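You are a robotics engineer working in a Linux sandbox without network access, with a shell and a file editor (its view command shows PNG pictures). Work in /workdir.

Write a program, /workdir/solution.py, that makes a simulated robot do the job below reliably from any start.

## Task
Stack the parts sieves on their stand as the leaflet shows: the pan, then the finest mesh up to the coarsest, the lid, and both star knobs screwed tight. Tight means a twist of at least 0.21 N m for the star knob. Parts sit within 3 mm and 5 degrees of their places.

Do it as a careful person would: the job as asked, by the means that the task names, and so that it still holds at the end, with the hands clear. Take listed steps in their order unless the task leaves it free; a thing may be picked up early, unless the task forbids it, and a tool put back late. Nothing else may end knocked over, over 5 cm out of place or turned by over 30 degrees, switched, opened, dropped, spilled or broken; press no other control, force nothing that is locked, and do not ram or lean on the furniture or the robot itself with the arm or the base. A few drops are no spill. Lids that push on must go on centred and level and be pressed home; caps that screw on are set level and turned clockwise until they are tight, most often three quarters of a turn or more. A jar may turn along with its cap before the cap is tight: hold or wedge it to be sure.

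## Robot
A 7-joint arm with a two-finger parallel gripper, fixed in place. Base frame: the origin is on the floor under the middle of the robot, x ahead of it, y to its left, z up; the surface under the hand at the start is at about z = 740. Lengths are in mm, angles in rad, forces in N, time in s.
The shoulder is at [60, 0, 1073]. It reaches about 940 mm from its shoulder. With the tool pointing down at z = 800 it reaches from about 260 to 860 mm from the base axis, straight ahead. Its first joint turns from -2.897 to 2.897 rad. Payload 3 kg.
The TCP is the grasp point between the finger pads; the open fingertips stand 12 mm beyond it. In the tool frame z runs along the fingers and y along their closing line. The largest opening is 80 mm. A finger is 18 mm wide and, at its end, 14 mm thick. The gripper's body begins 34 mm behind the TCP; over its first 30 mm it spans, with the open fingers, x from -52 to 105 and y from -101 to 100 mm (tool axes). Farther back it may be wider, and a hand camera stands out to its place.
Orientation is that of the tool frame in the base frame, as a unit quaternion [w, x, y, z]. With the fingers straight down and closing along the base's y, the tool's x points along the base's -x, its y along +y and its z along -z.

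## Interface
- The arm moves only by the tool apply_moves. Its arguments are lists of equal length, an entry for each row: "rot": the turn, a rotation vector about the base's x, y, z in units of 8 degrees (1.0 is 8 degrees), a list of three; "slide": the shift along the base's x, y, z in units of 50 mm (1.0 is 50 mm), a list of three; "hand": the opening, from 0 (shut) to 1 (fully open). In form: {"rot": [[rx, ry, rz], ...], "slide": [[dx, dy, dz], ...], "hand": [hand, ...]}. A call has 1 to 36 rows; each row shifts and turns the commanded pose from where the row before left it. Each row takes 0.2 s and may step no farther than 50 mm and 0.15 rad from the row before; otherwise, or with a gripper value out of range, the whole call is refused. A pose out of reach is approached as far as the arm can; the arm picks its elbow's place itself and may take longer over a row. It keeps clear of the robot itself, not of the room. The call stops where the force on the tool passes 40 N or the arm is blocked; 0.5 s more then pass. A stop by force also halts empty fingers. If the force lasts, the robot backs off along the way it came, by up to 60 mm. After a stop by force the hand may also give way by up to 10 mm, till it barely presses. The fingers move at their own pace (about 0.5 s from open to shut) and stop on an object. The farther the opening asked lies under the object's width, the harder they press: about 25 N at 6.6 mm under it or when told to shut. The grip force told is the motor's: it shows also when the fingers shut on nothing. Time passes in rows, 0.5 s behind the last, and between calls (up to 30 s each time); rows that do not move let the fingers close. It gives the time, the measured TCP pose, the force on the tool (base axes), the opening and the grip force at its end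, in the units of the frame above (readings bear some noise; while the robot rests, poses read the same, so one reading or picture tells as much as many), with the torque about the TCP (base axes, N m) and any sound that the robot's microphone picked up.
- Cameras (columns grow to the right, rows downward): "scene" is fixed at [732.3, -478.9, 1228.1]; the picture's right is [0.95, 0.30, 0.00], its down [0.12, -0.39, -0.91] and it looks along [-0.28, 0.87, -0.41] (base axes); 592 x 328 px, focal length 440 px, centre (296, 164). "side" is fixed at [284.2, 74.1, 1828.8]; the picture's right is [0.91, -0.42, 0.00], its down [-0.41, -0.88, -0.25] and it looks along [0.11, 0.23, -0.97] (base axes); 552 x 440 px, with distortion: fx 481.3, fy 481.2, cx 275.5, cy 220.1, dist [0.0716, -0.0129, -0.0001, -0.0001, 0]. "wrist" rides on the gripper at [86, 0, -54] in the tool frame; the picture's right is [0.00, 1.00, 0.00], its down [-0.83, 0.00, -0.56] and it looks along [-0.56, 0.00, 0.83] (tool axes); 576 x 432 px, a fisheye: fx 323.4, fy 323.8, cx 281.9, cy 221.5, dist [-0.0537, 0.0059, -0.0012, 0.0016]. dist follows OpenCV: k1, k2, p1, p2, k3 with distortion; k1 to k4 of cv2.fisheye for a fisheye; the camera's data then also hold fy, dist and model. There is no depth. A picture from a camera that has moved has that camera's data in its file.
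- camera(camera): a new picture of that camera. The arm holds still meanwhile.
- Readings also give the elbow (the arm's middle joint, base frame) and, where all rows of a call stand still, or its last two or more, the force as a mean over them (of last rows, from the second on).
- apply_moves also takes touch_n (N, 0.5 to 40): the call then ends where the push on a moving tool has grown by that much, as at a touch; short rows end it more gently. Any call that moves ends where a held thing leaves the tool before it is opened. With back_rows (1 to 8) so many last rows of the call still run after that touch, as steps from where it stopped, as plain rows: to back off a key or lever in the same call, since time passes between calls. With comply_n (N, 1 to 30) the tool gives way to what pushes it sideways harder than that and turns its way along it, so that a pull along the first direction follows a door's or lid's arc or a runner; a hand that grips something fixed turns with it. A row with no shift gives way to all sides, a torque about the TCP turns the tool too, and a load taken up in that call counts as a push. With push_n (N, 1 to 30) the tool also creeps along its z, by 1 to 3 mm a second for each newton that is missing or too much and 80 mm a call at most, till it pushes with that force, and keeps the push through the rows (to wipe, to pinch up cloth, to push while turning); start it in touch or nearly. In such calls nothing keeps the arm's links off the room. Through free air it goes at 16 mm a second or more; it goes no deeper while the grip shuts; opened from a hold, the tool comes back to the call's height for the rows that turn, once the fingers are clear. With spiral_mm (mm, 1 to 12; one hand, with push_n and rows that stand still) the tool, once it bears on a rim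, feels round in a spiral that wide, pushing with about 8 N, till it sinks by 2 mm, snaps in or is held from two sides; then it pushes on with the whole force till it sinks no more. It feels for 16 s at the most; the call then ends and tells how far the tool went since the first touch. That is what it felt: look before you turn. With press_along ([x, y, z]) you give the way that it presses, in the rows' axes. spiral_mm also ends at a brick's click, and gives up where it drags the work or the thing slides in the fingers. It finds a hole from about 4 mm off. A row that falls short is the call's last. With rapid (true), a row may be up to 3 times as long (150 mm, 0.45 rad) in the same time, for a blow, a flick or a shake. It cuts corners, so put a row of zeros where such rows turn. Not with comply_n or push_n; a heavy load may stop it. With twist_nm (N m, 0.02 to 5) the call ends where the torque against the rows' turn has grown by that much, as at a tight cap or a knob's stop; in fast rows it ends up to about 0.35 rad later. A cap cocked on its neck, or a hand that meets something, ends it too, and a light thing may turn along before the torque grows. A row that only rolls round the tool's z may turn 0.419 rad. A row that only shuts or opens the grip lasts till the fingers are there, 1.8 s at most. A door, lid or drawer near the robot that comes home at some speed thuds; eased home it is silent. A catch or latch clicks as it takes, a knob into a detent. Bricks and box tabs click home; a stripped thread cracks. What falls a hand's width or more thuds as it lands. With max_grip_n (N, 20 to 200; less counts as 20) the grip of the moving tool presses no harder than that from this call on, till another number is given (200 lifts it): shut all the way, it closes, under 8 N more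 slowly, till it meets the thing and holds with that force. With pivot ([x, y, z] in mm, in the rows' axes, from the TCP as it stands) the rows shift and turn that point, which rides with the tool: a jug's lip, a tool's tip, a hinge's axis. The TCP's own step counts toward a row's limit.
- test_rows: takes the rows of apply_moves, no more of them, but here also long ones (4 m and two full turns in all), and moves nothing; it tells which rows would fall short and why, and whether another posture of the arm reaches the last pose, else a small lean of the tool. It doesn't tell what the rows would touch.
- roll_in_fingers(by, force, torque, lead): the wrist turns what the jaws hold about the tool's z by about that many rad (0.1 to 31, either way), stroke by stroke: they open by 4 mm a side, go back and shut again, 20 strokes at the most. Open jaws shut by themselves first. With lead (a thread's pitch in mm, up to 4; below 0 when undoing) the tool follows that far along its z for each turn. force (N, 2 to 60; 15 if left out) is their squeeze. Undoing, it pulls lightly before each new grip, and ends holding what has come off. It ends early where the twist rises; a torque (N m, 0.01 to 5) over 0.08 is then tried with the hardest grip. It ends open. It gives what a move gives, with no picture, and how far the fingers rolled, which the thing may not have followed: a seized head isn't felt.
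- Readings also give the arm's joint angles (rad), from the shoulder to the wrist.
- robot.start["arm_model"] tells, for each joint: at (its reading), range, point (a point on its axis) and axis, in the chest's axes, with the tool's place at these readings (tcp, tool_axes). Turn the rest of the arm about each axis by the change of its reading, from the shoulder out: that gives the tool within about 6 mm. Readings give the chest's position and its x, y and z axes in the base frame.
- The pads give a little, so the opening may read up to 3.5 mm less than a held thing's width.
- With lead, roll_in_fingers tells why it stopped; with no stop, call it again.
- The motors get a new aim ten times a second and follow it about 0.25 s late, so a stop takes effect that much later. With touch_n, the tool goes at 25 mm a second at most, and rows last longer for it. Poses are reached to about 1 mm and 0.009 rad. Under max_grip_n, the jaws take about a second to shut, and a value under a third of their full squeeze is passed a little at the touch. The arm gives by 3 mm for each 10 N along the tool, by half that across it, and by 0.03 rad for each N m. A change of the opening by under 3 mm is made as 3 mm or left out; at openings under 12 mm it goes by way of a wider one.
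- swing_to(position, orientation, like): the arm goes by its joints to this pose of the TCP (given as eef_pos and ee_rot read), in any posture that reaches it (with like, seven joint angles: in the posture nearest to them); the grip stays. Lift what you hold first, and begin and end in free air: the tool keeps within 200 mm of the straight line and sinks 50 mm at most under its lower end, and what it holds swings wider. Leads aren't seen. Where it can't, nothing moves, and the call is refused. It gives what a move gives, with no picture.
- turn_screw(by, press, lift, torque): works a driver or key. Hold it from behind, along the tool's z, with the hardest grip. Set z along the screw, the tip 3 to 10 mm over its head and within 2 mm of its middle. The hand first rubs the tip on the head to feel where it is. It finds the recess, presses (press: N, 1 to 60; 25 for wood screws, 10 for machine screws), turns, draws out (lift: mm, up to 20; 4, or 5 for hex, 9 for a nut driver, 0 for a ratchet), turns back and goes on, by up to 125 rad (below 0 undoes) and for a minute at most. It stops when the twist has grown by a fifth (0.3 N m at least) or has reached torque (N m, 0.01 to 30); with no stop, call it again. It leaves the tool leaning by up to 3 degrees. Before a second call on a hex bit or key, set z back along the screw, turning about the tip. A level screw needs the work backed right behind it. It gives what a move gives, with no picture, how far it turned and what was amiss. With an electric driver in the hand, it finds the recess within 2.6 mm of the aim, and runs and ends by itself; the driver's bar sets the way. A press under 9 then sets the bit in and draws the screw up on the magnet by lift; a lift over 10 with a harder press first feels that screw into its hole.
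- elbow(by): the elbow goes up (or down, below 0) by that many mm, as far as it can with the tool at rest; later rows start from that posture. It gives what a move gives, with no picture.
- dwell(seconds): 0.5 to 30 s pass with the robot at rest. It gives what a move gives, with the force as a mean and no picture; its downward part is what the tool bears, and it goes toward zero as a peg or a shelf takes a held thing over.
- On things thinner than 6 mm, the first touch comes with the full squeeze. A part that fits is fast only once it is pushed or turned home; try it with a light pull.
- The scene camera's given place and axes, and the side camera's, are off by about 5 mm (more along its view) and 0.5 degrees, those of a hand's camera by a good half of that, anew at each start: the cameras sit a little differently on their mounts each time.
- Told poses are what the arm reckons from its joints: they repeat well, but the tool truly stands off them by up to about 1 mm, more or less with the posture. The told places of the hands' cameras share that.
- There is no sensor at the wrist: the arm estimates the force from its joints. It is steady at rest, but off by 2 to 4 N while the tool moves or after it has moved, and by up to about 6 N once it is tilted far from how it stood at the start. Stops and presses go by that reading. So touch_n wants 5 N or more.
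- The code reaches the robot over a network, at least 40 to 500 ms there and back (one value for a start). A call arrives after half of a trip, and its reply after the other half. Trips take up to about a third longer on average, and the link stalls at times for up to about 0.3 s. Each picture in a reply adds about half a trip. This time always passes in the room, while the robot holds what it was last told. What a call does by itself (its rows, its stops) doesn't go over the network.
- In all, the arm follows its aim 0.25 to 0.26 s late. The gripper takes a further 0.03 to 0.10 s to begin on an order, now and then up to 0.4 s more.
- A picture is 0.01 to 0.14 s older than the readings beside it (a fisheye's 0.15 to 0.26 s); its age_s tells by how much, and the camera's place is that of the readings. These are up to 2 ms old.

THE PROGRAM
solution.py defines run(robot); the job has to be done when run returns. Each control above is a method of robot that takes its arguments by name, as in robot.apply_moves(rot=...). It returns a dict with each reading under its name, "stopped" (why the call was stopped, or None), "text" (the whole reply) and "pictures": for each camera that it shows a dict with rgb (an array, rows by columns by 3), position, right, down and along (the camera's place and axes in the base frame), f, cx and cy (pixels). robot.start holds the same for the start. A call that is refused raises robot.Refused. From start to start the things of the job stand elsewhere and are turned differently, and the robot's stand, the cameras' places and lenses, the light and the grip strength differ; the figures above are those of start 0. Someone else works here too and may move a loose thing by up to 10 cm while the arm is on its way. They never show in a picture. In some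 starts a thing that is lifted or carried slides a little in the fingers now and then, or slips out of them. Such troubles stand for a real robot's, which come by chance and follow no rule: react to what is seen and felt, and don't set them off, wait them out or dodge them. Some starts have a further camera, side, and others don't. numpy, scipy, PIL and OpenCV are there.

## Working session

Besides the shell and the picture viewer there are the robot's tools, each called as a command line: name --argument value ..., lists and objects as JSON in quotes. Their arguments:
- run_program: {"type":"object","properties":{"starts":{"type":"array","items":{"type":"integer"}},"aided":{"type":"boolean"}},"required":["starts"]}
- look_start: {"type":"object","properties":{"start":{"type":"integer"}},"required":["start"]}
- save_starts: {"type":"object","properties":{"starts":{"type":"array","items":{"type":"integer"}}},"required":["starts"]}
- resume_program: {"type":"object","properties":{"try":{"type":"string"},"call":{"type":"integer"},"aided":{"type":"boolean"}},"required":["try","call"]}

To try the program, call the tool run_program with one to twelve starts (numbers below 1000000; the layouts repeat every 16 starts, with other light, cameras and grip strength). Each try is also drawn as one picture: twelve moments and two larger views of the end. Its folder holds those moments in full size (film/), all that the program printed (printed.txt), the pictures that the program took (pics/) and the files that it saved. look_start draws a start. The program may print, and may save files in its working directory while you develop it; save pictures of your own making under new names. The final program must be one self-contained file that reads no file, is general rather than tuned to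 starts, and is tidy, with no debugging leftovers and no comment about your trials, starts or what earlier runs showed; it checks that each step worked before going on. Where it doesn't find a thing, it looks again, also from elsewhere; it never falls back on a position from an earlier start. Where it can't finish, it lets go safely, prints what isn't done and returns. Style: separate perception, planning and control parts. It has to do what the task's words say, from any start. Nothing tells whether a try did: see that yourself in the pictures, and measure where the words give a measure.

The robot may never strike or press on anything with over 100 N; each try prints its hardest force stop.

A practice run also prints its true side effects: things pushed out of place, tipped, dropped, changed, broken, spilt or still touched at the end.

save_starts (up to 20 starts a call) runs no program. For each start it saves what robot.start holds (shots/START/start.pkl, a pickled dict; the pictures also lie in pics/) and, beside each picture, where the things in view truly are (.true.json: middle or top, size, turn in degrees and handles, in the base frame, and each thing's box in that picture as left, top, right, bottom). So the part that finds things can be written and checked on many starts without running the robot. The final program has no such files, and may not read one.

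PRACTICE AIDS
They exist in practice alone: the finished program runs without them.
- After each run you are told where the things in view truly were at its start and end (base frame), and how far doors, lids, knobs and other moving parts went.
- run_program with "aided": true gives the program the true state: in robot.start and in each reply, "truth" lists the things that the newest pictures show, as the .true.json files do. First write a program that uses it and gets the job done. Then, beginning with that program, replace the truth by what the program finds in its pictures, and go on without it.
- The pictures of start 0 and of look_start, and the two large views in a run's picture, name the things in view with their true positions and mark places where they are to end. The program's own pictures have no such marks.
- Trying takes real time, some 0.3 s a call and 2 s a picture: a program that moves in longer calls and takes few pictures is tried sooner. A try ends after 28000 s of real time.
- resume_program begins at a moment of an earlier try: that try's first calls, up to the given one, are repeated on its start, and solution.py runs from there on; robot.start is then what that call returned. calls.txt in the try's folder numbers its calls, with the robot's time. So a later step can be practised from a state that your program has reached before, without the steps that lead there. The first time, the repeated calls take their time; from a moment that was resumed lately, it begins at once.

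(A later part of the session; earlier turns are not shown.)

```bash
cd /workdir; cat runs/021_start1/trace.txt | cut -c1-260 | tail -n +151 | grep -v STEP
```

```text
 449 #99 apply 2  -> t 455.5 [487.9, 351.6, 918.1] F [-4.8, -1.5, 1.7] M [0.21, -0.02, -0.03] gap 27.4/45  
 455 #100 apply 2  -> t 456.6 [487.6, 351.8, 918.0] F [-8.4, -1.8, 3.1] M [0.01, -0.11, -0.12] gap 27.4/45  
 462 #101 apply 2  -> t 457.7 [487.5, 352.1, 917.9] F [-6.9, -0.5, 1.8] M [0.0, -0.06, 0.09] gap 27.4/44  
 468 #102 apply 2  -> t 458.7 [487.3, 352.5, 917.9] F [-7.8, -0.5, 2.2] M [0.25, 0.0, -0.11] gap 27.4/44  
 475 #103 apply 2  -> t 459.8 [487.3, 352.8, 917.8] F [-5.0, 1.4, 1.1] M [-0.08, -0.04, -0.08] gap 27.4/45  
 481 #104 apply 2  -> t 460.9 [487.4, 352.9, 917.6] F [-3.4, 2.2, 0.2] M [0.06, 0.08, -0.02] gap 27.4/45  
 488 #105 apply 2  -> t 461.9 [487.7, 353.1, 917.5] F [-6.8, 2.1, 0.4] M [0.09, -0.22, 0.0] gap 27.4/46  
 494 #106 apply 2  -> t 463.0 [487.9, 353.3, 917.4] F [-6.2, 2.9, 0.6] M [-0.01, -0.12, -0.08] gap 27.4/45  
 499 #107 apply 1  -> t 464.3 [488.0, 353.4, 917.7] F [-2.7, -0.5, 0.6] M [0.06, -0.16, -0.09] gap 42.3/0  
 502 #108 apply 11  -> t 467.2 [489.9, 351.5, 917.8] F [1.6, -1.4, 1.9] M [0.15, 0.29, 0.01] gap 42.3/0  
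 503 #109 apply 2  -> t 468.2 [489.8, 351.7, 917.0] F [0.8, -0.7, 1.6] M [0.04, 0.14, -0.1] gap 42.3/0  
 507 #110 apply 1  -> t 469.3 [490.1, 352.0, 917.0] F [4.1, 0.6, 1.4] M [0.19, 0.14, -0.04] gap 28.3/45  
 513 #111 apply 2  -> t 470.4 [490.0, 351.5, 917.0] F [1.5, 1.8, 1.3] M [-0.1, -0.12, -0.07] gap 28.3/45  
 519 #112 apply 2  -> t 471.4 [489.8, 351.2, 916.7] F [-0.6, -2.9, 4.3] M [0.01, -0.15, -0.02] gap 28.3/45  
 526 #113 apply 2  -> t 472.5 [489.4, 350.8, 916.7] F [0.6, -1.5, 0.0] M [-0.05, 0.01, -0.1] gap 28.3/45  
 532 #114 apply 2  -> t 473.6 [488.8, 350.5, 916.9] F [-4.2, -5.2, 0.0] M [0.15, -0.02, -0.12] gap 28.3/45  
 538 #115 apply 2  -> t 474.7 [488.1, 350.3, 916.7] F [-4.0, -5.6, 1.4] M [0.08, -0.05, -0.04] gap 28.3/45  
 545 #116 apply 2  -> t 475.7 [487.6, 350.4, 916.6] F [-6.5, -6.8, 2.6] M [-0.06, -0.25, -0.1] gap 28.3/45  
 551 #117 apply 2  -> t 476.8 [487.4, 350.7, 916.7] F [-5.6, -3.8, 0.4] M [-0.19, -0.36, -0.11] gap 28.3/45  
 558 #118 apply 2  -> t 477.9 [487.0, 351.0, 916.6] F [-5.8, -4.5, 1.2] M [0.1, -0.19, -0.04] gap 28.3/44  
 565 #119 apply 2  -> t 479.1 [486.8, 351.4, 916.4] F [-5.4, -2.9, 0.6] M [0.07, 0.09, -0.13] gap 28.3/45  
 571 #120 apply 2  -> t 480.2 [486.7, 351.9, 916.4] F [-5.2, -1.8, -0.2] M [-0.05, 0.01, -0.13] gap 28.3/45  
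 576 #121 apply 2  -> t 481.3 [486.7, 352.5, 916.4] F [-5.2, -3.1, -0.8] M [0.42, -0.12, -0.1] gap 28.3/44  
 582 #122 apply 2  -> t 482.3 [486.9, 352.9, 916.4] F [-4.9, -1.2, -0.5] M [0.16, -0.06, -0.1] gap 28.3/45  
 588 #123 apply 2  -> t 483.4 [487.1, 353.4, 916.2] F [-0.9, 1.5, 0.5] M [0.07, 0.35, -0.18] gap 28.3/45  
 594 #124 apply 2  -> t 484.5 [487.6, 353.7, 916.1] F [-3.8, 0.2, 0.5] M [0.18, -0.03, -0.14] gap 28.3/45  
 597 #125 apply 1  -> t 485.6 [489.1, 351.8, 917.5] F [-1.4, -2.0, 1.6] M [0.2, -0.2, 0.03] gap 42.3/0  
 600 #126 apply 11  -> t 488.4 [489.4, 352.3, 917.0] F [-0.3, -0.2, -0.5] M [0.03, -0.07, -0.09] gap 42.3/0  
 601 #127 apply 2  -> t 489.5 [489.8, 351.7, 916.0] F [-0.1, -0.1, 0.2] M [-0.01, 0.05, -0.1] gap 42.3/0  
 605 #128 apply 1  -> t 490.6 [489.9, 352.0, 916.1] F [-0.3, -1.1, 0.0] M [0.05, -0.06, -0.12] gap 28.3/44  
 610 #129 apply 2  -> t 491.6 [489.8, 351.5, 916.0] F [-1.4, -1.0, 0.9] M [0.16, 0.06, -0.18] gap 28.3/45  
 615 #130 apply 2  -> t 492.7 [489.5, 351.1, 916.1] F [-0.1, -3.3, 0.8] M [0.06, -0.06, -0.15] gap 28.3/45  
 620 #131 apply 2  -> t 493.8 [489.2, 350.9, 916.0] F [-3.1, -6.4, 0.7] M [0.24, -0.06, -0.08] gap 28.3/45  
 625 #132 apply 2  -> t 494.9 [488.8, 350.5, 915.8] F [-3.0, -4.6, 1.6] M [0.13, -0.03, 0.0] gap 28.3/45  
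 629 #133 apply 2  -> t 495.9 [488.3, 350.4, 915.8] F [-2.5, -5.7, -1.1] M [0.08, -0.13, -0.17] gap 28.3/45  
 633 #134 apply 2  -> t 497.0 [487.9, 350.7, 915.6] F [-5.1, -5.9, 2.0] M [0.24, -0.03, -0.07] gap 28.6/45  
 635 #135 apply 1  -> t 498.5 [487.9, 350.8, 915.7] F [0.3, -1.2, 1.1] M [0.21, 0.05, -0.15] gap 44.5/0  
 636 #136 apply 3  -> t 499.8 [489.5, 352.2, 985.8] F [-1.8, 0.0, -0.4] M [-0.05, -0.04, -0.13] gap 44.5/0  
 638 #137 apply 22  -> t 504.8 [381.1, 460.7, 985.4] F [-0.5, 0.4, 1.1] M [-0.07, -0.1, -0.05] gap 44.5/0  
 639 #138 pic 4 ('blue siev', [435.0, 406.0], 882.0, -45.0, 0) ('star knob', [379.0, 461.0], 902.0, 26.0, 0)
 639 [('blue siev', [435.0, 406.0, 904.0], -45.0, 0), ('star knob', [379.0, 461.0, 911.0], 26.0, 0), ('star knob', [488.0, 352.0, 910.0], 130.0, 0), ('sieve sta', [434.0, 407.0, 825.0], -45.0, 0)]
 640 #139 apply 6  -> t 506.9 [380.9, 461.1, 917.1] F [-0.8, 0.2, 1.9] M [-0.15, -0.09, 0.08] gap 44.5/0  
 642 #140 apply 1  -> t 508.0 [380.6, 461.5, 917.2] F [-1.5, 2.7, 1.5] M [-0.15, -0.14, -0.08] gap 27.4/45  
 642 KNOB (381.0, 461.0) -0.08
 644 #141 apply 1  -> t 508.9 [380.6, 461.4, 917.2] F [-0.9, 2.1, 1.9] M [0.06, -0.12, 0.05] gap 27.4/46  
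 646 #142 apply 1  -> t 509.8 [380.7, 461.3, 917.2] F [-1.9, 2.8, 2.2] M [-0.23, -0.25, -0.02] gap 27.4/45  
 648 #143 apply 1  -> t 510.6 [380.7, 461.2, 917.2] F [-2.5, 4.7, 3.2] M [-0.21, -0.04, 0.04] gap 27.4/45  
 650 #144 apply 1  -> t 511.5 [380.7, 461.1, 917.2] F [-1.4, 2.9, 0.4] M [-0.06, -0.04, 0.03] gap 27.4/45  
 653 #145 apply 1  -> t 512.4 [380.7, 460.9, 917.1] F [-1.9, 2.2, 1.0] M [0.07, -0.08, -0.02] gap 27.4/45  
 655 #146 apply 1  -> t 513.2 [380.7, 460.8, 917.1] F [-1.4, 0.0, 1.1] M [-0.05, -0.09, -0.05] gap 27.4/45  
 658 #147 apply 1  -> t 514.1 [380.7, 460.7, 917.1] F [-0.9, -2.7, 1.2] M [0.13, -0.08, -0.03] gap 27.4/45  
 661 #148 apply 1  -> t 515.0 [380.6, 460.6, 917.1] F [-1.9, -1.1, 0.4] M [0.04, -0.03, -0.02] gap 27.4/44  
 664 #149 apply 1  -> t 515.9 [380.4, 460.5, 917.1] F [0.0, -1.6, -0.2] M [0.02, 0.02, -0.04] gap 27.4/45  
 666 #150 apply 1  -> t 516.7 [380.3, 460.4, 917.0] F [0.0, -1.0, 0.6] M [0.05, 0.05, -0.06] gap 27.4/46  
 668 #151 apply 1  -> t 517.6 [380.3, 460.3, 917.0] F [-2.9, -2.3, 2.6] M [-0.11, 0.09, 0.01] gap 27.4/45  
 671 #152 apply 1  -> t 518.5 [380.2, 460.2, 917.0] F [-2.6, -4.1, 1.7] M [0.08, 0.05, 0.03] gap 27.4/45  
 673 #153 apply 1  -> t 519.3 [380.1, 460.1, 917.0] F [-4.2, -2.5, 0.6] M [0.01, -0.07, -0.02] gap 27.4/45  
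 675 #154 apply 1  -> t 520.2 [380.0, 460.1, 917.0] F [-4.1, -3.7, 1.6] M [0.12, -0.08, -0.11] gap 27.4/45  
 678 #155 apply 1  -> t 521.0 [379.9, 460.0, 916.9] F [-4.1, -3.7, 0.4] M [0.07, 0.02, 0.01] gap 27.4/45  
 679 #156 apply 1  -> t 521.9 [379.9, 460.0, 916.9] F [-4.3, -5.0, 0.4] M [0.12, 0.02, 0.0] gap 27.4/45  
 681 #157 apply 1  -> t 522.8 [379.8, 460.0, 916.9] F [-4.0, -5.7, 0.4] M [0.28, -0.15, -0.08] gap 27.4/45  
 683 #158 apply 1  -> t 523.7 [379.7, 460.0, 916.9] F [-4.4, -3.5, 1.7] M [0.01, -0.31, -0.03] gap 27.4/45  
 685 #159 apply 1  -> t 524.5 [379.6, 460.0, 916.9] F [-5.5, -4.4, 2.1] M [0.16, -0.16, -0.12] gap 27.4/44  
 687 #160 apply 1  -> t 525.4 [379.5, 459.9, 916.8] F [-4.1, -4.4, 1.9] M [0.19, 0.08, -0.13] gap 27.4/45  
 688 #161 apply 1  -> t 526.3 [379.4, 460.0, 916.8] F [-8.4, -6.0, 2.6] M [0.24, -0.32, -0.02] gap 27.4/45  
 690 #162 apply 1  -> t 527.1 [379.1, 459.9, 916.8] F [-7.6, -5.8, 3.2] M [0.26, -0.16, 0.0] gap 27.4/46  
 692 #163 apply 1  -> t 528.0 [379.0, 459.9, 916.8] F [-6.3, -5.3, 1.9] M [0.09, -0.29, -0.08] gap 27.4/45  
 694 #164 apply 1  -> t 528.9 [378.9, 459.9, 916.8] F [-7.4, -3.2, 2.5] M [-0.01, -0.13, 0.05] gap 27.4/45  
 696 #165 apply 1  -> t 529.8 [378.7, 460.0, 916.7] F [-6.7, -4.6, 2.8] M [0.03, -0.18, -0.14] gap 27.4/46  
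 698 #166 apply 1  -> t 530.6 [378.6, 460.1, 916.7] F [-5.7, -5.6, 1.9] M [0.22, -0.1, -0.02] gap 27.4/45  
 701 #167 apply 1  -> t 531.6 [378.6, 460.1, 916.7] F [-6.4, -1.0, 0.3] M [0.12, -0.15, -0.01] gap 27.4/45  
 703 #168 apply 1  -> t 532.5 [378.7, 460.3, 916.6] F [-5.8, -0.7, 1.3] M [-0.04, -0.1, 0.0] gap 27.4/44  
 705 #169 apply 1  -> t 533.4 [378.6, 460.4, 916.6] F [-7.3, -2.5, 2.5] M [0.26, -0.19, 0.0] gap 27.4/46  
 707 #170 apply 1  -> t 534.2 [378.5, 460.5, 916.5] F [-5.9, -2.3, 2.0] M [0.25, -0.12, 0.12] gap 27.4/45  
 709 #171 apply 1  -> t 535.1 [378.5, 460.6, 916.5] F [-6.4, -1.4, 0.1] M [0.14, -0.2, 0.02] gap 27.4/45  
 712 #172 apply 1  -> t 536.0 [378.4, 460.7, 916.5] F [-6.1, -2.4, -0.5] M [0.3, -0.14, 0.12] gap 27.4/45  
 715 #173 apply 1  -> t 536.9 [378.4, 460.8, 916.5] F [-5.5, -1.2, 1.7] M [0.18, -0.06, 0.03] gap 27.4/45  
 719 #174 apply 1  -> t 537.7 [378.2, 460.7, 916.5] F [-5.6, -3.1, -0.1] M [0.21, -0.08, 0.12] gap 27.4/45  
 721 #175 apply 1  -> t 538.6 [378.1, 460.8, 916.5] F [-7.0, -1.4, -0.1] M [-0.05, -0.16, 0.03] gap 27.4/45  
 724 #176 apply 1  -> t 539.5 [378.1, 460.9, 916.4] F [-7.1, 1.9, -0.2] M [-0.05, -0.14, 0.07] gap 27.4/46  
 727 #177 apply 1  -> t 540.3 [378.1, 461.1, 916.4] F [-6.2, 3.2, 0.9] M [-0.01, -0.1, 0.06] gap 27.4/45  
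 730 #178 apply 1  -> t 541.2 [378.2, 461.2, 916.4] F [-4.2, 0.7, -0.9] M [0.1, -0.02, 0.1] gap 27.4/45  
 733 #179 apply 1  -> t 542.1 [378.4, 461.3, 916.5] F [-7.9, -3.0, 1.7] M [0.16, -0.06, 0.18] gap 27.4/45  
 736 #180 apply 1  -> t 543.0 [378.5, 461.5, 916.5] F [-7.1, 1.0, 0.9] M [-0.31, 0.08, 0.24] gap 27.4/45  
 739 #181 apply 1  -> t 543.8 [378.7, 461.7, 916.5] F [-5.1, -0.5, 0.7] M [0.33, -0.25, 0.17] gap 27.4/46  
 743 #182 apply 1  -> t 544.7 [378.8, 461.8, 916.5] F [-1.6, 4.7, -0.4] M [0.16, 0.06, 0.19] gap 27.4/45  
 746 #183 apply 1  -> t 545.6 [378.9, 462.1, 916.6] F [-2.1, 5.7, 1.8] M [-0.08, 0.2, 0.31] gap 27.4/45  
 751 #184 apply 1  -> t 547.5 [378.9, 462.0, 916.5] F [-0.2, -0.6, 2.0] M [0.1, -0.09, -0.09] gap 42.3/0  
 754 #185 apply 11  -> t 550.3 [381.3, 460.5, 916.9] F [-0.2, -0.9, 0.8] M [0.02, 0.0, -0.07] gap 42.3/0  
 755 #186 apply 2  -> t 551.4 [381.1, 460.7, 915.7] F [-0.6, -1.4, 1.5] M [0.14, -0.01, 0.02] gap 42.3/0  
 759 #187 apply 1  -> t 553.0 [380.4, 461.6, 915.8] F [-1.3, 3.0, 1.5] M [0.47, 0.04, -0.04] gap 28.3/45  
 762 #188 apply 1  -> t 553.9 [380.4, 461.5, 915.7] F [-2.0, -0.9, 2.9] M [0.38, -0.13, 0.26] gap 28.3/45  
 765 #189 apply 1  -> t 554.7 [380.4, 461.4, 915.7] F [-2.8, 4.0, 1.7] M [0.27, -0.04, 0.31] gap 28.3/45  
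 768 #190 apply 1  -> t 555.6 [380.3, 461.3, 915.7] F [-1.9, 3.3, 1.1] M [0.16, -0.14, 0.31] gap 28.6/44  
 771 #191 apply 1  -> t 556.5 [380.4, 461.2, 915.7] F [-3.4, 3.1, 0.9] M [-0.16, -0.18, 0.2] gap 28.3/44  
 774 #192 apply 1  -> t 557.3 [380.9, 460.9, 915.9] F [-2.4, 1.0, -0.3] M [0.26, -0.17, 0.07] gap 27.7/43  
 777 #193 apply 1  -> t 558.2 [381.1, 460.7, 915.9] F [-3.0, -2.9, 1.8] M [-0.12, -0.25, 0.3] gap 27.4/41  
 780 #194 apply 1  -> t 559.0 [381.2, 460.5, 915.8] F [-0.2, -0.8, 0.4] M [0.41, -0.15, 0.5] gap 27.4/40  
 783 #195 apply 1  -> t 560.1 [381.3, 460.4, 915.8] F [-1.3, -1.5, 0.5] M [0.29, -0.18, -0.08] gap 44.5/0  
 784 #196 apply 3  -> t 561.4 [380.7, 460.9, 985.1] F [-1.1, -0.6, -0.1] M [-0.05, -0.24, -0.01] gap 44.5/0  
 785 #197 apply 8  -> t 563.7 [489.1, 352.1, 985.3] F [-1.3, -1.9, -0.3] M [0.12, -0.11, 0.02] gap 44.5/0  
 787 #198 pic 5 ('blue siev', [434.0, 406.0], 882.0, -45.0, 0) ('star knob', [488.0, 352.0], 901.0, 130.0, 0)
 787 [('blue siev', [434.0, 406.0, 903.0], -45.0, 0), ('star knob', [379.0, 461.0, 910.0], 125.0, 0), ('star knob', [488.0, 352.0, 910.0], 130.0, 0), ('sieve sta', [434.0, 407.0, 825.0], -45.0, 0)]
 789 #199 apply 6  -> t 565.8 [488.4, 351.6, 916.4] F [-1.0, -2.3, 0.9] M [0.12, -0.03, 0.03] gap 44.5/0  
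 791 #200 apply 1  -> t 566.8 [488.4, 352.0, 916.3] F [-2.4, -0.4, 2.2] M [0.09, -0.02, 0.09] gap 28.3/45  
 791 KNOB (489.3, 351.7) 0.09
 794 #201 apply 1  -> t 567.7 [488.4, 352.0, 916.3] F [0.7, 1.3, 0.3] M [-0.09, 0.08, 0.45] gap 28.3/45  
 797 #202 apply 1  -> t 568.6 [488.4, 352.0, 916.3] F [-2.0, -3.3, 0.4] M [0.62, -0.26, 0.44] gap 28.3/45  
 800 #203 apply 1  -> t 569.4 [488.3, 352.0, 916.3] F [-1.0, -0.8, 1.0] M [-0.26, -0.18, 0.48] gap 28.3/45  
 804 #204 apply 1  -> t 570.3 [488.3, 352.0, 916.3] F [-1.6, -0.9, 2.3] M [-0.44, -0.03, 0.45] gap 28.3/45  
 807 #205 apply 1  -> t 571.2 [488.3, 352.0, 916.3] F [-2.4, -1.5, 3.4] M [-0.02, -0.14, 0.3] gap 28.6/45  
 810 #206 apply 1  -> t 572.0 [488.3, 352.0, 916.4] F [0.4, 1.1, 0.6] M [0.14, 0.08, 0.2] gap 28.6/45  
 813 #207 apply 1  -> t 572.9 [488.2, 352.0, 916.4] F [-2.2, -0.6, 0.8] M [-0.4, 0.04, 0.23] gap 28.3/45  
 817 #208 apply 1  -> t 573.8 [488.1, 352.0, 916.4] F [-1.9, -2.4, 0.5] M [0.45, -0.11, 0.1] gap 28.3/45  
 820 #209 apply 1  -> t 574.6 [488.1, 352.0, 916.4] F [-3.0, -1.5, 2.2] M [-0.3, -0.1, 0.13] gap 28.0/45  
 823 #210 apply 1  -> t 575.5 [488.3, 351.9, 916.5] F [-1.7, 2.0, 0.1] M [-0.25, 0.0, 0.19] gap 27.7/45  
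 826 #211 apply 1  -> t 576.4 [488.5, 351.8, 916.5] F [-2.4, 0.1, 1.6] M [-0.4, -0.07, -0.06] gap 27.4/45  
 830 #212 apply 1  -> t 577.4 [488.5, 351.8, 916.5] F [-2.6, -2.4, 2.5] M [-0.29, -0.07, 0.37] gap 27.4/45  
 834 #213 apply 1  -> t 578.2 [488.4, 351.8, 916.5] F [-2.1, -0.6, 1.4] M [-0.12, -0.12, 0.53] gap 27.4/45  
 838 #214 apply 1  -> t 579.2 [488.4, 351.8, 916.5] F [-2.9, -2.6, 4.0] M [-0.18, 0.09, 0.4] gap 27.4/45  
 841 #215 apply 1  -> t 580.1 [488.3, 351.7, 916.4] F [-3.1, -3.8, 4.1] M [-0.18, 0.07, 0.32] gap 27.4/45  
 844 #216 apply 1  -> t 580.9 [488.2, 351.6, 916.4] F [-0.3, -1.1, 0.6] M [-0.22, 0.29, 0.5] gap 27.4/45  
 849 #217 apply 1  -> t 582.0 [488.2, 351.5, 916.4] F [-6.0, -6.6, 4.7] M [0.41, -0.26, 0.48] gap 27.4/45  
 852 #218 apply 1  -> t 582.8 [488.2, 351.4, 916.3] F [-7.8, -6.9, 5.7] M [0.0, 0.11, 0.67] gap 27.4/45  
 854 #219 apply 1  -> t 583.7 [489.4, 351.9, 916.6] F [-1.2, -0.8, 1.7] M [-0.08, 0.0, -0.07] gap 44.5/0  
 878 #220 dwell 0 {'seconds': 30} -> t 614.4 [489.2, 352.0, 916.6] F [-1.2, -0.7, 1.7] M [-0.1, -0.01, -0.07] gap 44.5/0  
 880 #221 apply 3  -> t 615.6 [488.7, 352.2, 984.9] F [0.8, -2.3, 1.2] M [0.12, 0.16, -0.03] gap 44.5/0  
 882 #222 apply 13  -> t 618.9 [380.4, 460.8, 984.8] F [0.1, 0.0, 1.3] M [-0.09, 0.04, 0.0] gap 44.5/0  
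 884 #223 pic 6 ('blue siev', [435.0, 406.0], 882.0, -45.0, 0) ('star knob', [380.0, 461.0], 901.0, 125.0, 0)
 884 [('blue siev', [435.0, 406.0, 903.0], -45.0, 0), ('star knob', [380.0, 461.0, 910.0], 125.0, 0), ('star knob', [488.0, 352.0, 910.0], 106.0, 0), ('sieve sta', [434.0, 407.0, 825.0], -45.0, 0)]
 886 #224 apply 6  -> t 621.0 [380.5, 461.0, 915.9] F [-0.5, 0.1, 1.8] M [-0.1, -0.13, -0.06] gap 44.5/0  
 888 #225 apply 1  -> t 622.1 [379.9, 461.4, 916.0] F [-2.1, 2.3, 1.1] M [-0.15, -0.59, -0.04] gap 28.3/45  
 893 #226 apply 30 {'twist_nm': 0.35} -> t 623.4 [379.5, 460.9, 916.0] F [-2.3, 2.3, 0.7] M [-0.23, -0.5, -0.49] gap 28.0/44 stopped in row 3: the torque grew by the amount asked; the commanded p 
 893 PROOF True 4.862725413585605
 895 #227 apply 1  -> t 624.4 [379.5, 460.9, 915.9] F [-0.6, -0.9, 0.3] M [0.05, 0.0, -0.14] gap 44.0/0  
 896 #228 apply 3  -> t 625.7 [379.4, 460.6, 984.6] F [-0.2, -0.5, 1.4] M [-0.09, 0.03, 0.09] gap 44.0/0  
 898 #229 apply 6  -> t 627.6 [489.2, 351.3, 985.2] F [-1.3, -1.1, 1.3] M [-0.07, -0.05, 0.03] gap 44.0/0  
 899 #230 pic 7 ('blue siev', [435.0, 406.0], 882.0, -45.0, 0) ('star knob', [488.0, 352.0], 901.0, 106.0, 0)
 899 [('blue siev', [435.0, 406.0, 903.0], -45.0, 0), ('star knob', [380.0, 461.0, 910.0], 126.0, 0), ('star knob', [488.0, 352.0, 910.0], 106.0, 0), ('sieve sta', [434.0, 407.0, 825.0], -45.0, 0)]
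 900 #231 apply 6  -> t 629.7 [489.3, 351.2, 916.0] F [-1.8, -2.0, 0.9] M [0.11, -0.16, 0.04] gap 44.0/0  
 903 #232 apply 1  -> t 630.7 [488.3, 352.2, 915.9] F [-2.2, -0.1, -0.1] M [0.54, -0.01, -0.11] gap 28.3/45  
 907 #233 apply 30 {'twist_nm': 0.35} -> t 632.0 [488.3, 352.1, 915.9] F [-3.1, -0.3, 1.1] M [0.14, -0.06, -0.32] gap 27.7/45 stopped in row 3: the torque grew by the amount asked; the commanded p 
 907 PROOF True 5.749573408014495
 909 #234 apply 1  -> t 633.1 [488.3, 352.1, 915.9] F [-1.4, -1.4, 0.6] M [0.01, -0.1, -0.08] gap 43.7/0  
 909 #235 apply 3  -> t 634.4 [488.1, 352.6, 985.3] F [-1.3, -0.1, 0.2] M [-0.12, -0.19, -0.1] gap 43.7/0  
 910 #236 apply 5  -> t 636.0 [380.8, 461.4, 984.6] F [-2.8, 0.1, 1.5] M [-0.17, -0.23, 0.02] gap 43.7/0  
 911 #237 pic 8 ('blue siev', [435.0, 406.0], 882.0, -45.0, 0) ('star knob', [380.0, 461.0], 901.0, 126.0, 0)
 911 [('blue siev', [435.0, 406.0, 903.0], -45.0, 0), ('star knob', [380.0, 461.0, 910.0], 126.0, 0), ('star knob', [488.0, 352.0, 910.0], 107.0, 0), ('sieve sta', [434.0, 407.0, 825.0], -45.0, 0)]
 912 #238 apply 6  -> t 638.1 [380.6, 460.6, 915.8] F [-1.7, -0.4, 1.9] M [-0.09, -0.11, -0.02] gap 43.7/0  
```

```bash
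cd /workdir; cat src/c_planning.py src/d_control.py
```

```text
# ======================================================================================================
# Planning: reach, clearance, grasps and routes
# ======================================================================================================

FACING_DOWN = np.diag([-1.0, 1.0, -1.0, 1.0])
MIDDLE_ROLL, ROLL_SPAN = radians(45), radians(140)
CAMERA_SLANT = radians(34)


def bearing(point):
    return heading(point - SHOULDER)


def tool_at(position, yaw, pitch=0.0):
    """The tool pointing down with its camera looking towards `yaw`; a pitch swings the fingers that way."""
    return upright(position, yaw) @ frame(rotvec=(0, -pitch, 0)) @ FACING_DOWN


def viewpoint(mount, target, distance, yaw, slant=CAMERA_SLANT):
    """The tool pose from which the camera has the target in the middle of its picture."""
    tool = tool_at((0, 0, 0), yaw, slant - CAMERA_SLANT)
    return nudged(tool, target - place(tool @ mount, distance * UP))


def split(tool):
    """A tool pose as the arm sees it: radius, bearing, height, roll of the wrist and two angles of lean."""
    angle = bearing(tool[:3, 3])
    ahead = inv(upright(SHOULDER * (1, 1, 0), angle)) @ tool
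    lean = swing(-UP, ahead[:3, 2])
    roll = heading(-(frame(rotvec=-lean) @ ahead)[:3, 0])
    return np.array([ahead[0, 3], angle, ahead[2, 3], MIDDLE_ROLL + wrap(roll - MIDDLE_ROLL), *lean[:2]])


def join(radius, angle, height, roll, *lean):
    return upright(SHOULDER * (1, 1, 0), angle) @ frame((radius, 0, height), (*lean, 0)) @ tool_at((0, 0, 0), roll)


def path(waypoints, pace):
    """The poses that follow the first waypoint on the way through the others, at most `pace` mm apart."""
    poses = []
    for start, end in zip(map(split, waypoints), map(split, waypoints[1:])):
        radius, angle, height, roll, *lean = end - start
        length = norm((radius, angle * max(start[0], end[0]), height))
        count = int(np.ceil(max(length / pace, (abs(angle + roll) + norm(lean)) / 0.13) - 1e-6))
        poses += [join(*values) for values in np.linspace(start, end, count + 1)[1:]]
    return poses


def wrist_of(tool):
    """The middle of the wrist, which lies behind the tool and off its axis towards the shoulder."""
    behind, axis = place(tool, -207 * UP), tool[:3, 2]
    inward = np.cross(axis, np.cross(SHOULDER - behind, axis))
    return behind + 88 * inward / norm(inward)


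def within_reach(tool):
    return 300 < norm(wrist_of(tool) - SHOULDER) < 702 and abs(split(tool)[3] - MIDDLE_ROLL) < ROLL_SPAN


def cloud(shape, pose=np.eye(4), spacing=12):
    return place(pose, np.vstack([solid.surface(spacing) for solid in shape]))


def gap_between(points, bodies):
    """How near the points come to the bodies, as far as it matters."""
    least = 100.0
    for shape, pose in bodies:
        local = place(inv(pose), points)
        local = local[norm(local, axis=1) < extent(shape) + least]
        if len(local):
            least = min(least, *(solid.distance(local).min() for solid in shape))
    return least


class Room:
    """Tells how much room the hand, with its fingers that far apart and what it holds, has among obstacles."""

    def __init__(self, obstacles, opening, load=None):
        self.obstacles = obstacles
        self.hand = cloud(hand_shape(opening))
        self.load = cloud(*load) if load else np.zeros((0, 3))

    def round_hand(self, tool):
        points, wrist = place(tool, self.hand), wrist_of(tool)
        forearm = wrist + np.outer([0, 60, 120], UP / 2 - level(bearing(wrist)))
        return min(gap_between(points, self.obstacles), gap_between(forearm, self.obstacles) - 55,
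                   4 * (points[:, 2].min() - TABLE), wrist[2] - TABLE - 60)

    def round_all(self, tool):
        return min(self.round_hand(tool), gap_between(place(tool, self.load), self.obstacles))


def ring_grasps():
    """Tool poses in a ring's frame that take it by its wall, each with its cost."""
    for side, pitch in itertools.product(radians(np.arange(0, 360, 15)), (0, 15, -15, 30, -30)):
        yield abs(pitch), tool_at(54 * level(side) + 30 * UP, side - np.pi / 2, radians(pitch))


def lid_grasps():
    """Tool poses in the lid's frame that take it by its handle, best with the camera facing the bar."""
    for yaw, pitch in itertools.product(radians(np.arange(0, 360, 15)), (0, 10, -10, 20, -20, 30, -30, 40, -40)):
        yield abs(pitch) + 8 * abs(np.cos(yaw)), tool_at((0, 0, 34 + abs(pitch) / 10), yaw, radians(pitch))


def knob_grasps():
    """Tool poses in a knob's frame that take it across its flats or, at a pinch, across two lobes."""
    for yaw, pitch in itertools.product(np.arange(0, 360, 30), np.arange(-180, 180, 10)):
        yield abs(pitch) + yaw % 60, tool_at((0, 0, 12 + 3 * np.cos(radians(pitch))), radians(yaw), radians(pitch))


def opening_for(name):
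    return KINDS[name].width + (18 if name in KNOBS else 26)


def grasps(world, name):
    """Tool poses that can take a part as it lies, the best first."""
    part, room = world.body(name), Room(world.bodies(name), opening_for(name))
    options = []
    for cost, grasp in knob_grasps() if name in KNOBS else lid_grasps() if name == 'lid' else ring_grasps():
        tool = part.pose @ grasp
        if tool[2, 2] < -0.45 and within_reach(tool):
            strain = 3 * abs(split(tool)[3] - MIDDLE_ROLL) + max(0, norm(wrist_of(tool) - SHOULDER) - 670) / 4
            options += [(cost + strain + 2 * rise, nudged(tool, rise * UP)) for rise in (0, 4, 8)[:1 + 2 * (name in KNOBS)]]
    cramped = [(cost + extra, least, tool) for cost, tool in options for extra, least in ((0, 10), (9, 4))]
    for _, least, tool in sorted(cramped, key=lambda option: option[0]):
        way_in = (tool @ frame(-back * UP) for back in (0, 25, 50, 75))
        if all(room.round_hand(pose) > least for pose in way_in) and gap_between(place(tool, room.hand), [part]) > 0:
            yield tool


def seat_of(world, name):
    """The pose in which a ring or the lid belongs; a ring's lies between the stand's axis and the ring below."""
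    stand, layer = world.poses['stand'], PARTS.index(name)
    seat = stand @ frame((PAN_SEAT + layer * (RING_HEIGHT - SPIGOT)) * UP)
    if name in RINGS and layer:
        seat[:2, 3] = (seat[:2, 3] + world.poses[PARTS[layer - 1]][:2, 3]) / 2
    return seat


def rod_tips(world):
    return [world.poses['stand'] @ frame((x, 0, ROD_HEIGHT)) for x in (ROD_OFFSET, -ROD_OFFSET)]


def spun(seat, held, name):
    """Tool poses that put what is held on a seat, in the turns that the part allows, the best first."""
    turns = (0, 180) if name == 'lid' else np.arange(0, 360, 10)
    tools = [tool for tool in (seat @ frame(rotvec=radians(turn) * UP) @ inv(held) for turn in turns) if within_reach(tool)]
    if name in RINGS:
        return sorted(tools, key=lambda tool: place(inv(seat), tool[:3, 3])[1])
    return sorted(tools, key=lambda tool: -split(tool)[3] if name in KNOBS else abs(split(tool)[3] - MIDDLE_ROLL))


def routes(start, goal, room, stops=()):
    """Clear ways from one tool pose to another, the shortest and lowest first, with up to two of the stops."""
    def at_height(tool, height):
        return nudged(tool, (height - tool[2, 3]) * UP)

    def effort(route):
        points = np.array([tool[:3, 3] for tool in route])
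        return norm(np.diff(points, axis=0), axis=1) @ (1 + (points[1:, 2] - TABLE) / 100)

    def clear(first, second):
        key = first.tobytes() + second.tobytes()
        if key not in checked:
            checked[key] = all(within_reach(tool) and room.round_all(tool) > least for tool in path([first, second], 25))
        return checked[key]

    least = min(12, room.round_all(start) - 1, room.round_all(goal) - 1)
    low, options, checked = start[2, 3], [], {}
    chains = [chain for count in (0, 1, 2) for chain in itertools.permutations(stops, count)]
    for chain, high in itertools.product(chains, max(low, goal[2, 3]) + np.array([0, 40, 80, 130, 200])):
        options.append([start, *(at_height(tool, high) for tool in (start, *chain, goal)), goal])
        if chain:
            options.append([start, at_height(chain[0], low), *(at_height(tool, high) for tool in (*chain, goal)), goal])
    if not stops:
        options.append([start, goal])
    return (route[1:] for route in sorted(options, key=effort) if all(map(clear, route, route[1:])))


def stops_round_stand(world, goal, held):
    """Copies of a tool pose that have what is held beside the stand or before it, clear of the rods."""
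    middle = (goal @ held)[:3, 3]
    spots = place(world.poses['stand'], [(x, y, 0) for x in (-210, 210) for y in (-80, 40)] + [(0, -80, 0)])
    return [nudged(goal, (spot - middle) * (1, 1, 0)) for spot in spots]


# ======================================================================================================
# Control: the arm, its fingers and its camera
# ======================================================================================================

WIDEST = 80.0
THREAD_PITCH = 1.25
MOST_ROWS = 36
TRAVEL, SLOW, CREEP = 45.0, 15.0, 4.0  # mm a row


class Setback(Exception):
    """A step did not work; it may on another attempt."""


class Arm:
    def __init__(self, robot):
        self.robot, self.reading = robot, robot.start
        self.aim, self.opening = self.pose, WIDEST
        picture = robot.start['pictures']['wrist']
        axes = Rotation.from_matrix(np.transpose([picture['right'], picture['down'], picture['along']]))
        self.mount = inv(self.pose) @ frame(picture['position'], axes.as_rotvec())

    @property
    def pose(self):
        return frame(self.reading['eef_pos'], Rotation.from_quat(np.roll(self.reading['ee_rot'], -1)).as_rotvec())

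    @property
    def gap(self):
        return self.reading['finger_gap']

    def rows(self, poses):
        pairs = list(zip([self.aim, *poses], poses))
        return dict(slide=[((end - start)[:3, 3] / 50).tolist() for start, end in pairs],
                    rot=[(turn_between(start, end) / radians(8)).tolist() for start, end in pairs],
                    hand=[self.opening / WIDEST] * len(poses))

    def take_reading(self, reply):
        """Keeps a reply's readings, and starts the next move from where the tool is if it has left its aim."""
        self.reading = reply
        astray = norm((self.pose - self.aim)[:3, 3]) > 1.5 or norm(turn_between(self.pose, self.aim)) > 0.016
        if astray or reply['stopped']:
            self.aim = self.pose

    def follow(self, poses, **feel):
        """Runs through the poses. Tells whether the touch or twist asked for in `feel` ended the move."""
        for first in range(0, len(poses), MOST_ROWS):
            part = poses[first:first + MOST_ROWS]
            reply = self.robot.apply_moves(**self.rows(part), **feel)
            self.aim = part[-1]
            self.take_reading(reply)
            if 'out of reach' in reply['text']:
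                raise Setback('a pose was out of reach')
            if reply['stopped']:
                if feel and 'asked' in reply['stopped']:
                    return True
                raise Setback(reply['stopped'])
        return False

    def move(self, *waypoints, pace=TRAVEL, **feel):
        return self.follow([*path([self.aim, *waypoints], pace), waypoints[-1]], **feel)

    def can_move(self, *waypoints):
        poses = path([self.aim, *waypoints], TRAVEL)
        poses = poses[::-1][::len(poses) // MOST_ROWS + 1][::-1]
        return not poses or 'would fall short' not in self.robot.test_rows(**self.rows(poses))

    def shift(self, offset, **options):
        return self.move(nudged(self.aim, offset), **options)

    def adjust(self, goal):
        """A short move that brings the tool's measured pose to the goal."""
        self.move(goal @ inv(self.pose) @ self.aim, pace=SLOW)

    def set_fingers(self, opening):
        self.opening = opening
        self.follow([self.aim])

    def roll(self, turns, twist):
        """Screws what is between the fingers down by strokes. Tells whether it took the twist before it ran out of turns."""
        reply = self.robot.roll_in_fingers(by=2 * np.pi * turns, force=20, torque=twist, lead=THREAD_PITCH)
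        self.take_reading(reply)
        self.aim, self.opening = self.pose, min(self.gap, WIDEST)
        return 'torque asked' in (reply['stopped'] or '')

    def look(self):
        picture = self.robot.camera(camera='wrist')['pictures']['wrist']
        return View(picture, Body(hand_shape(self.gap), self.pose), self.mount)
```

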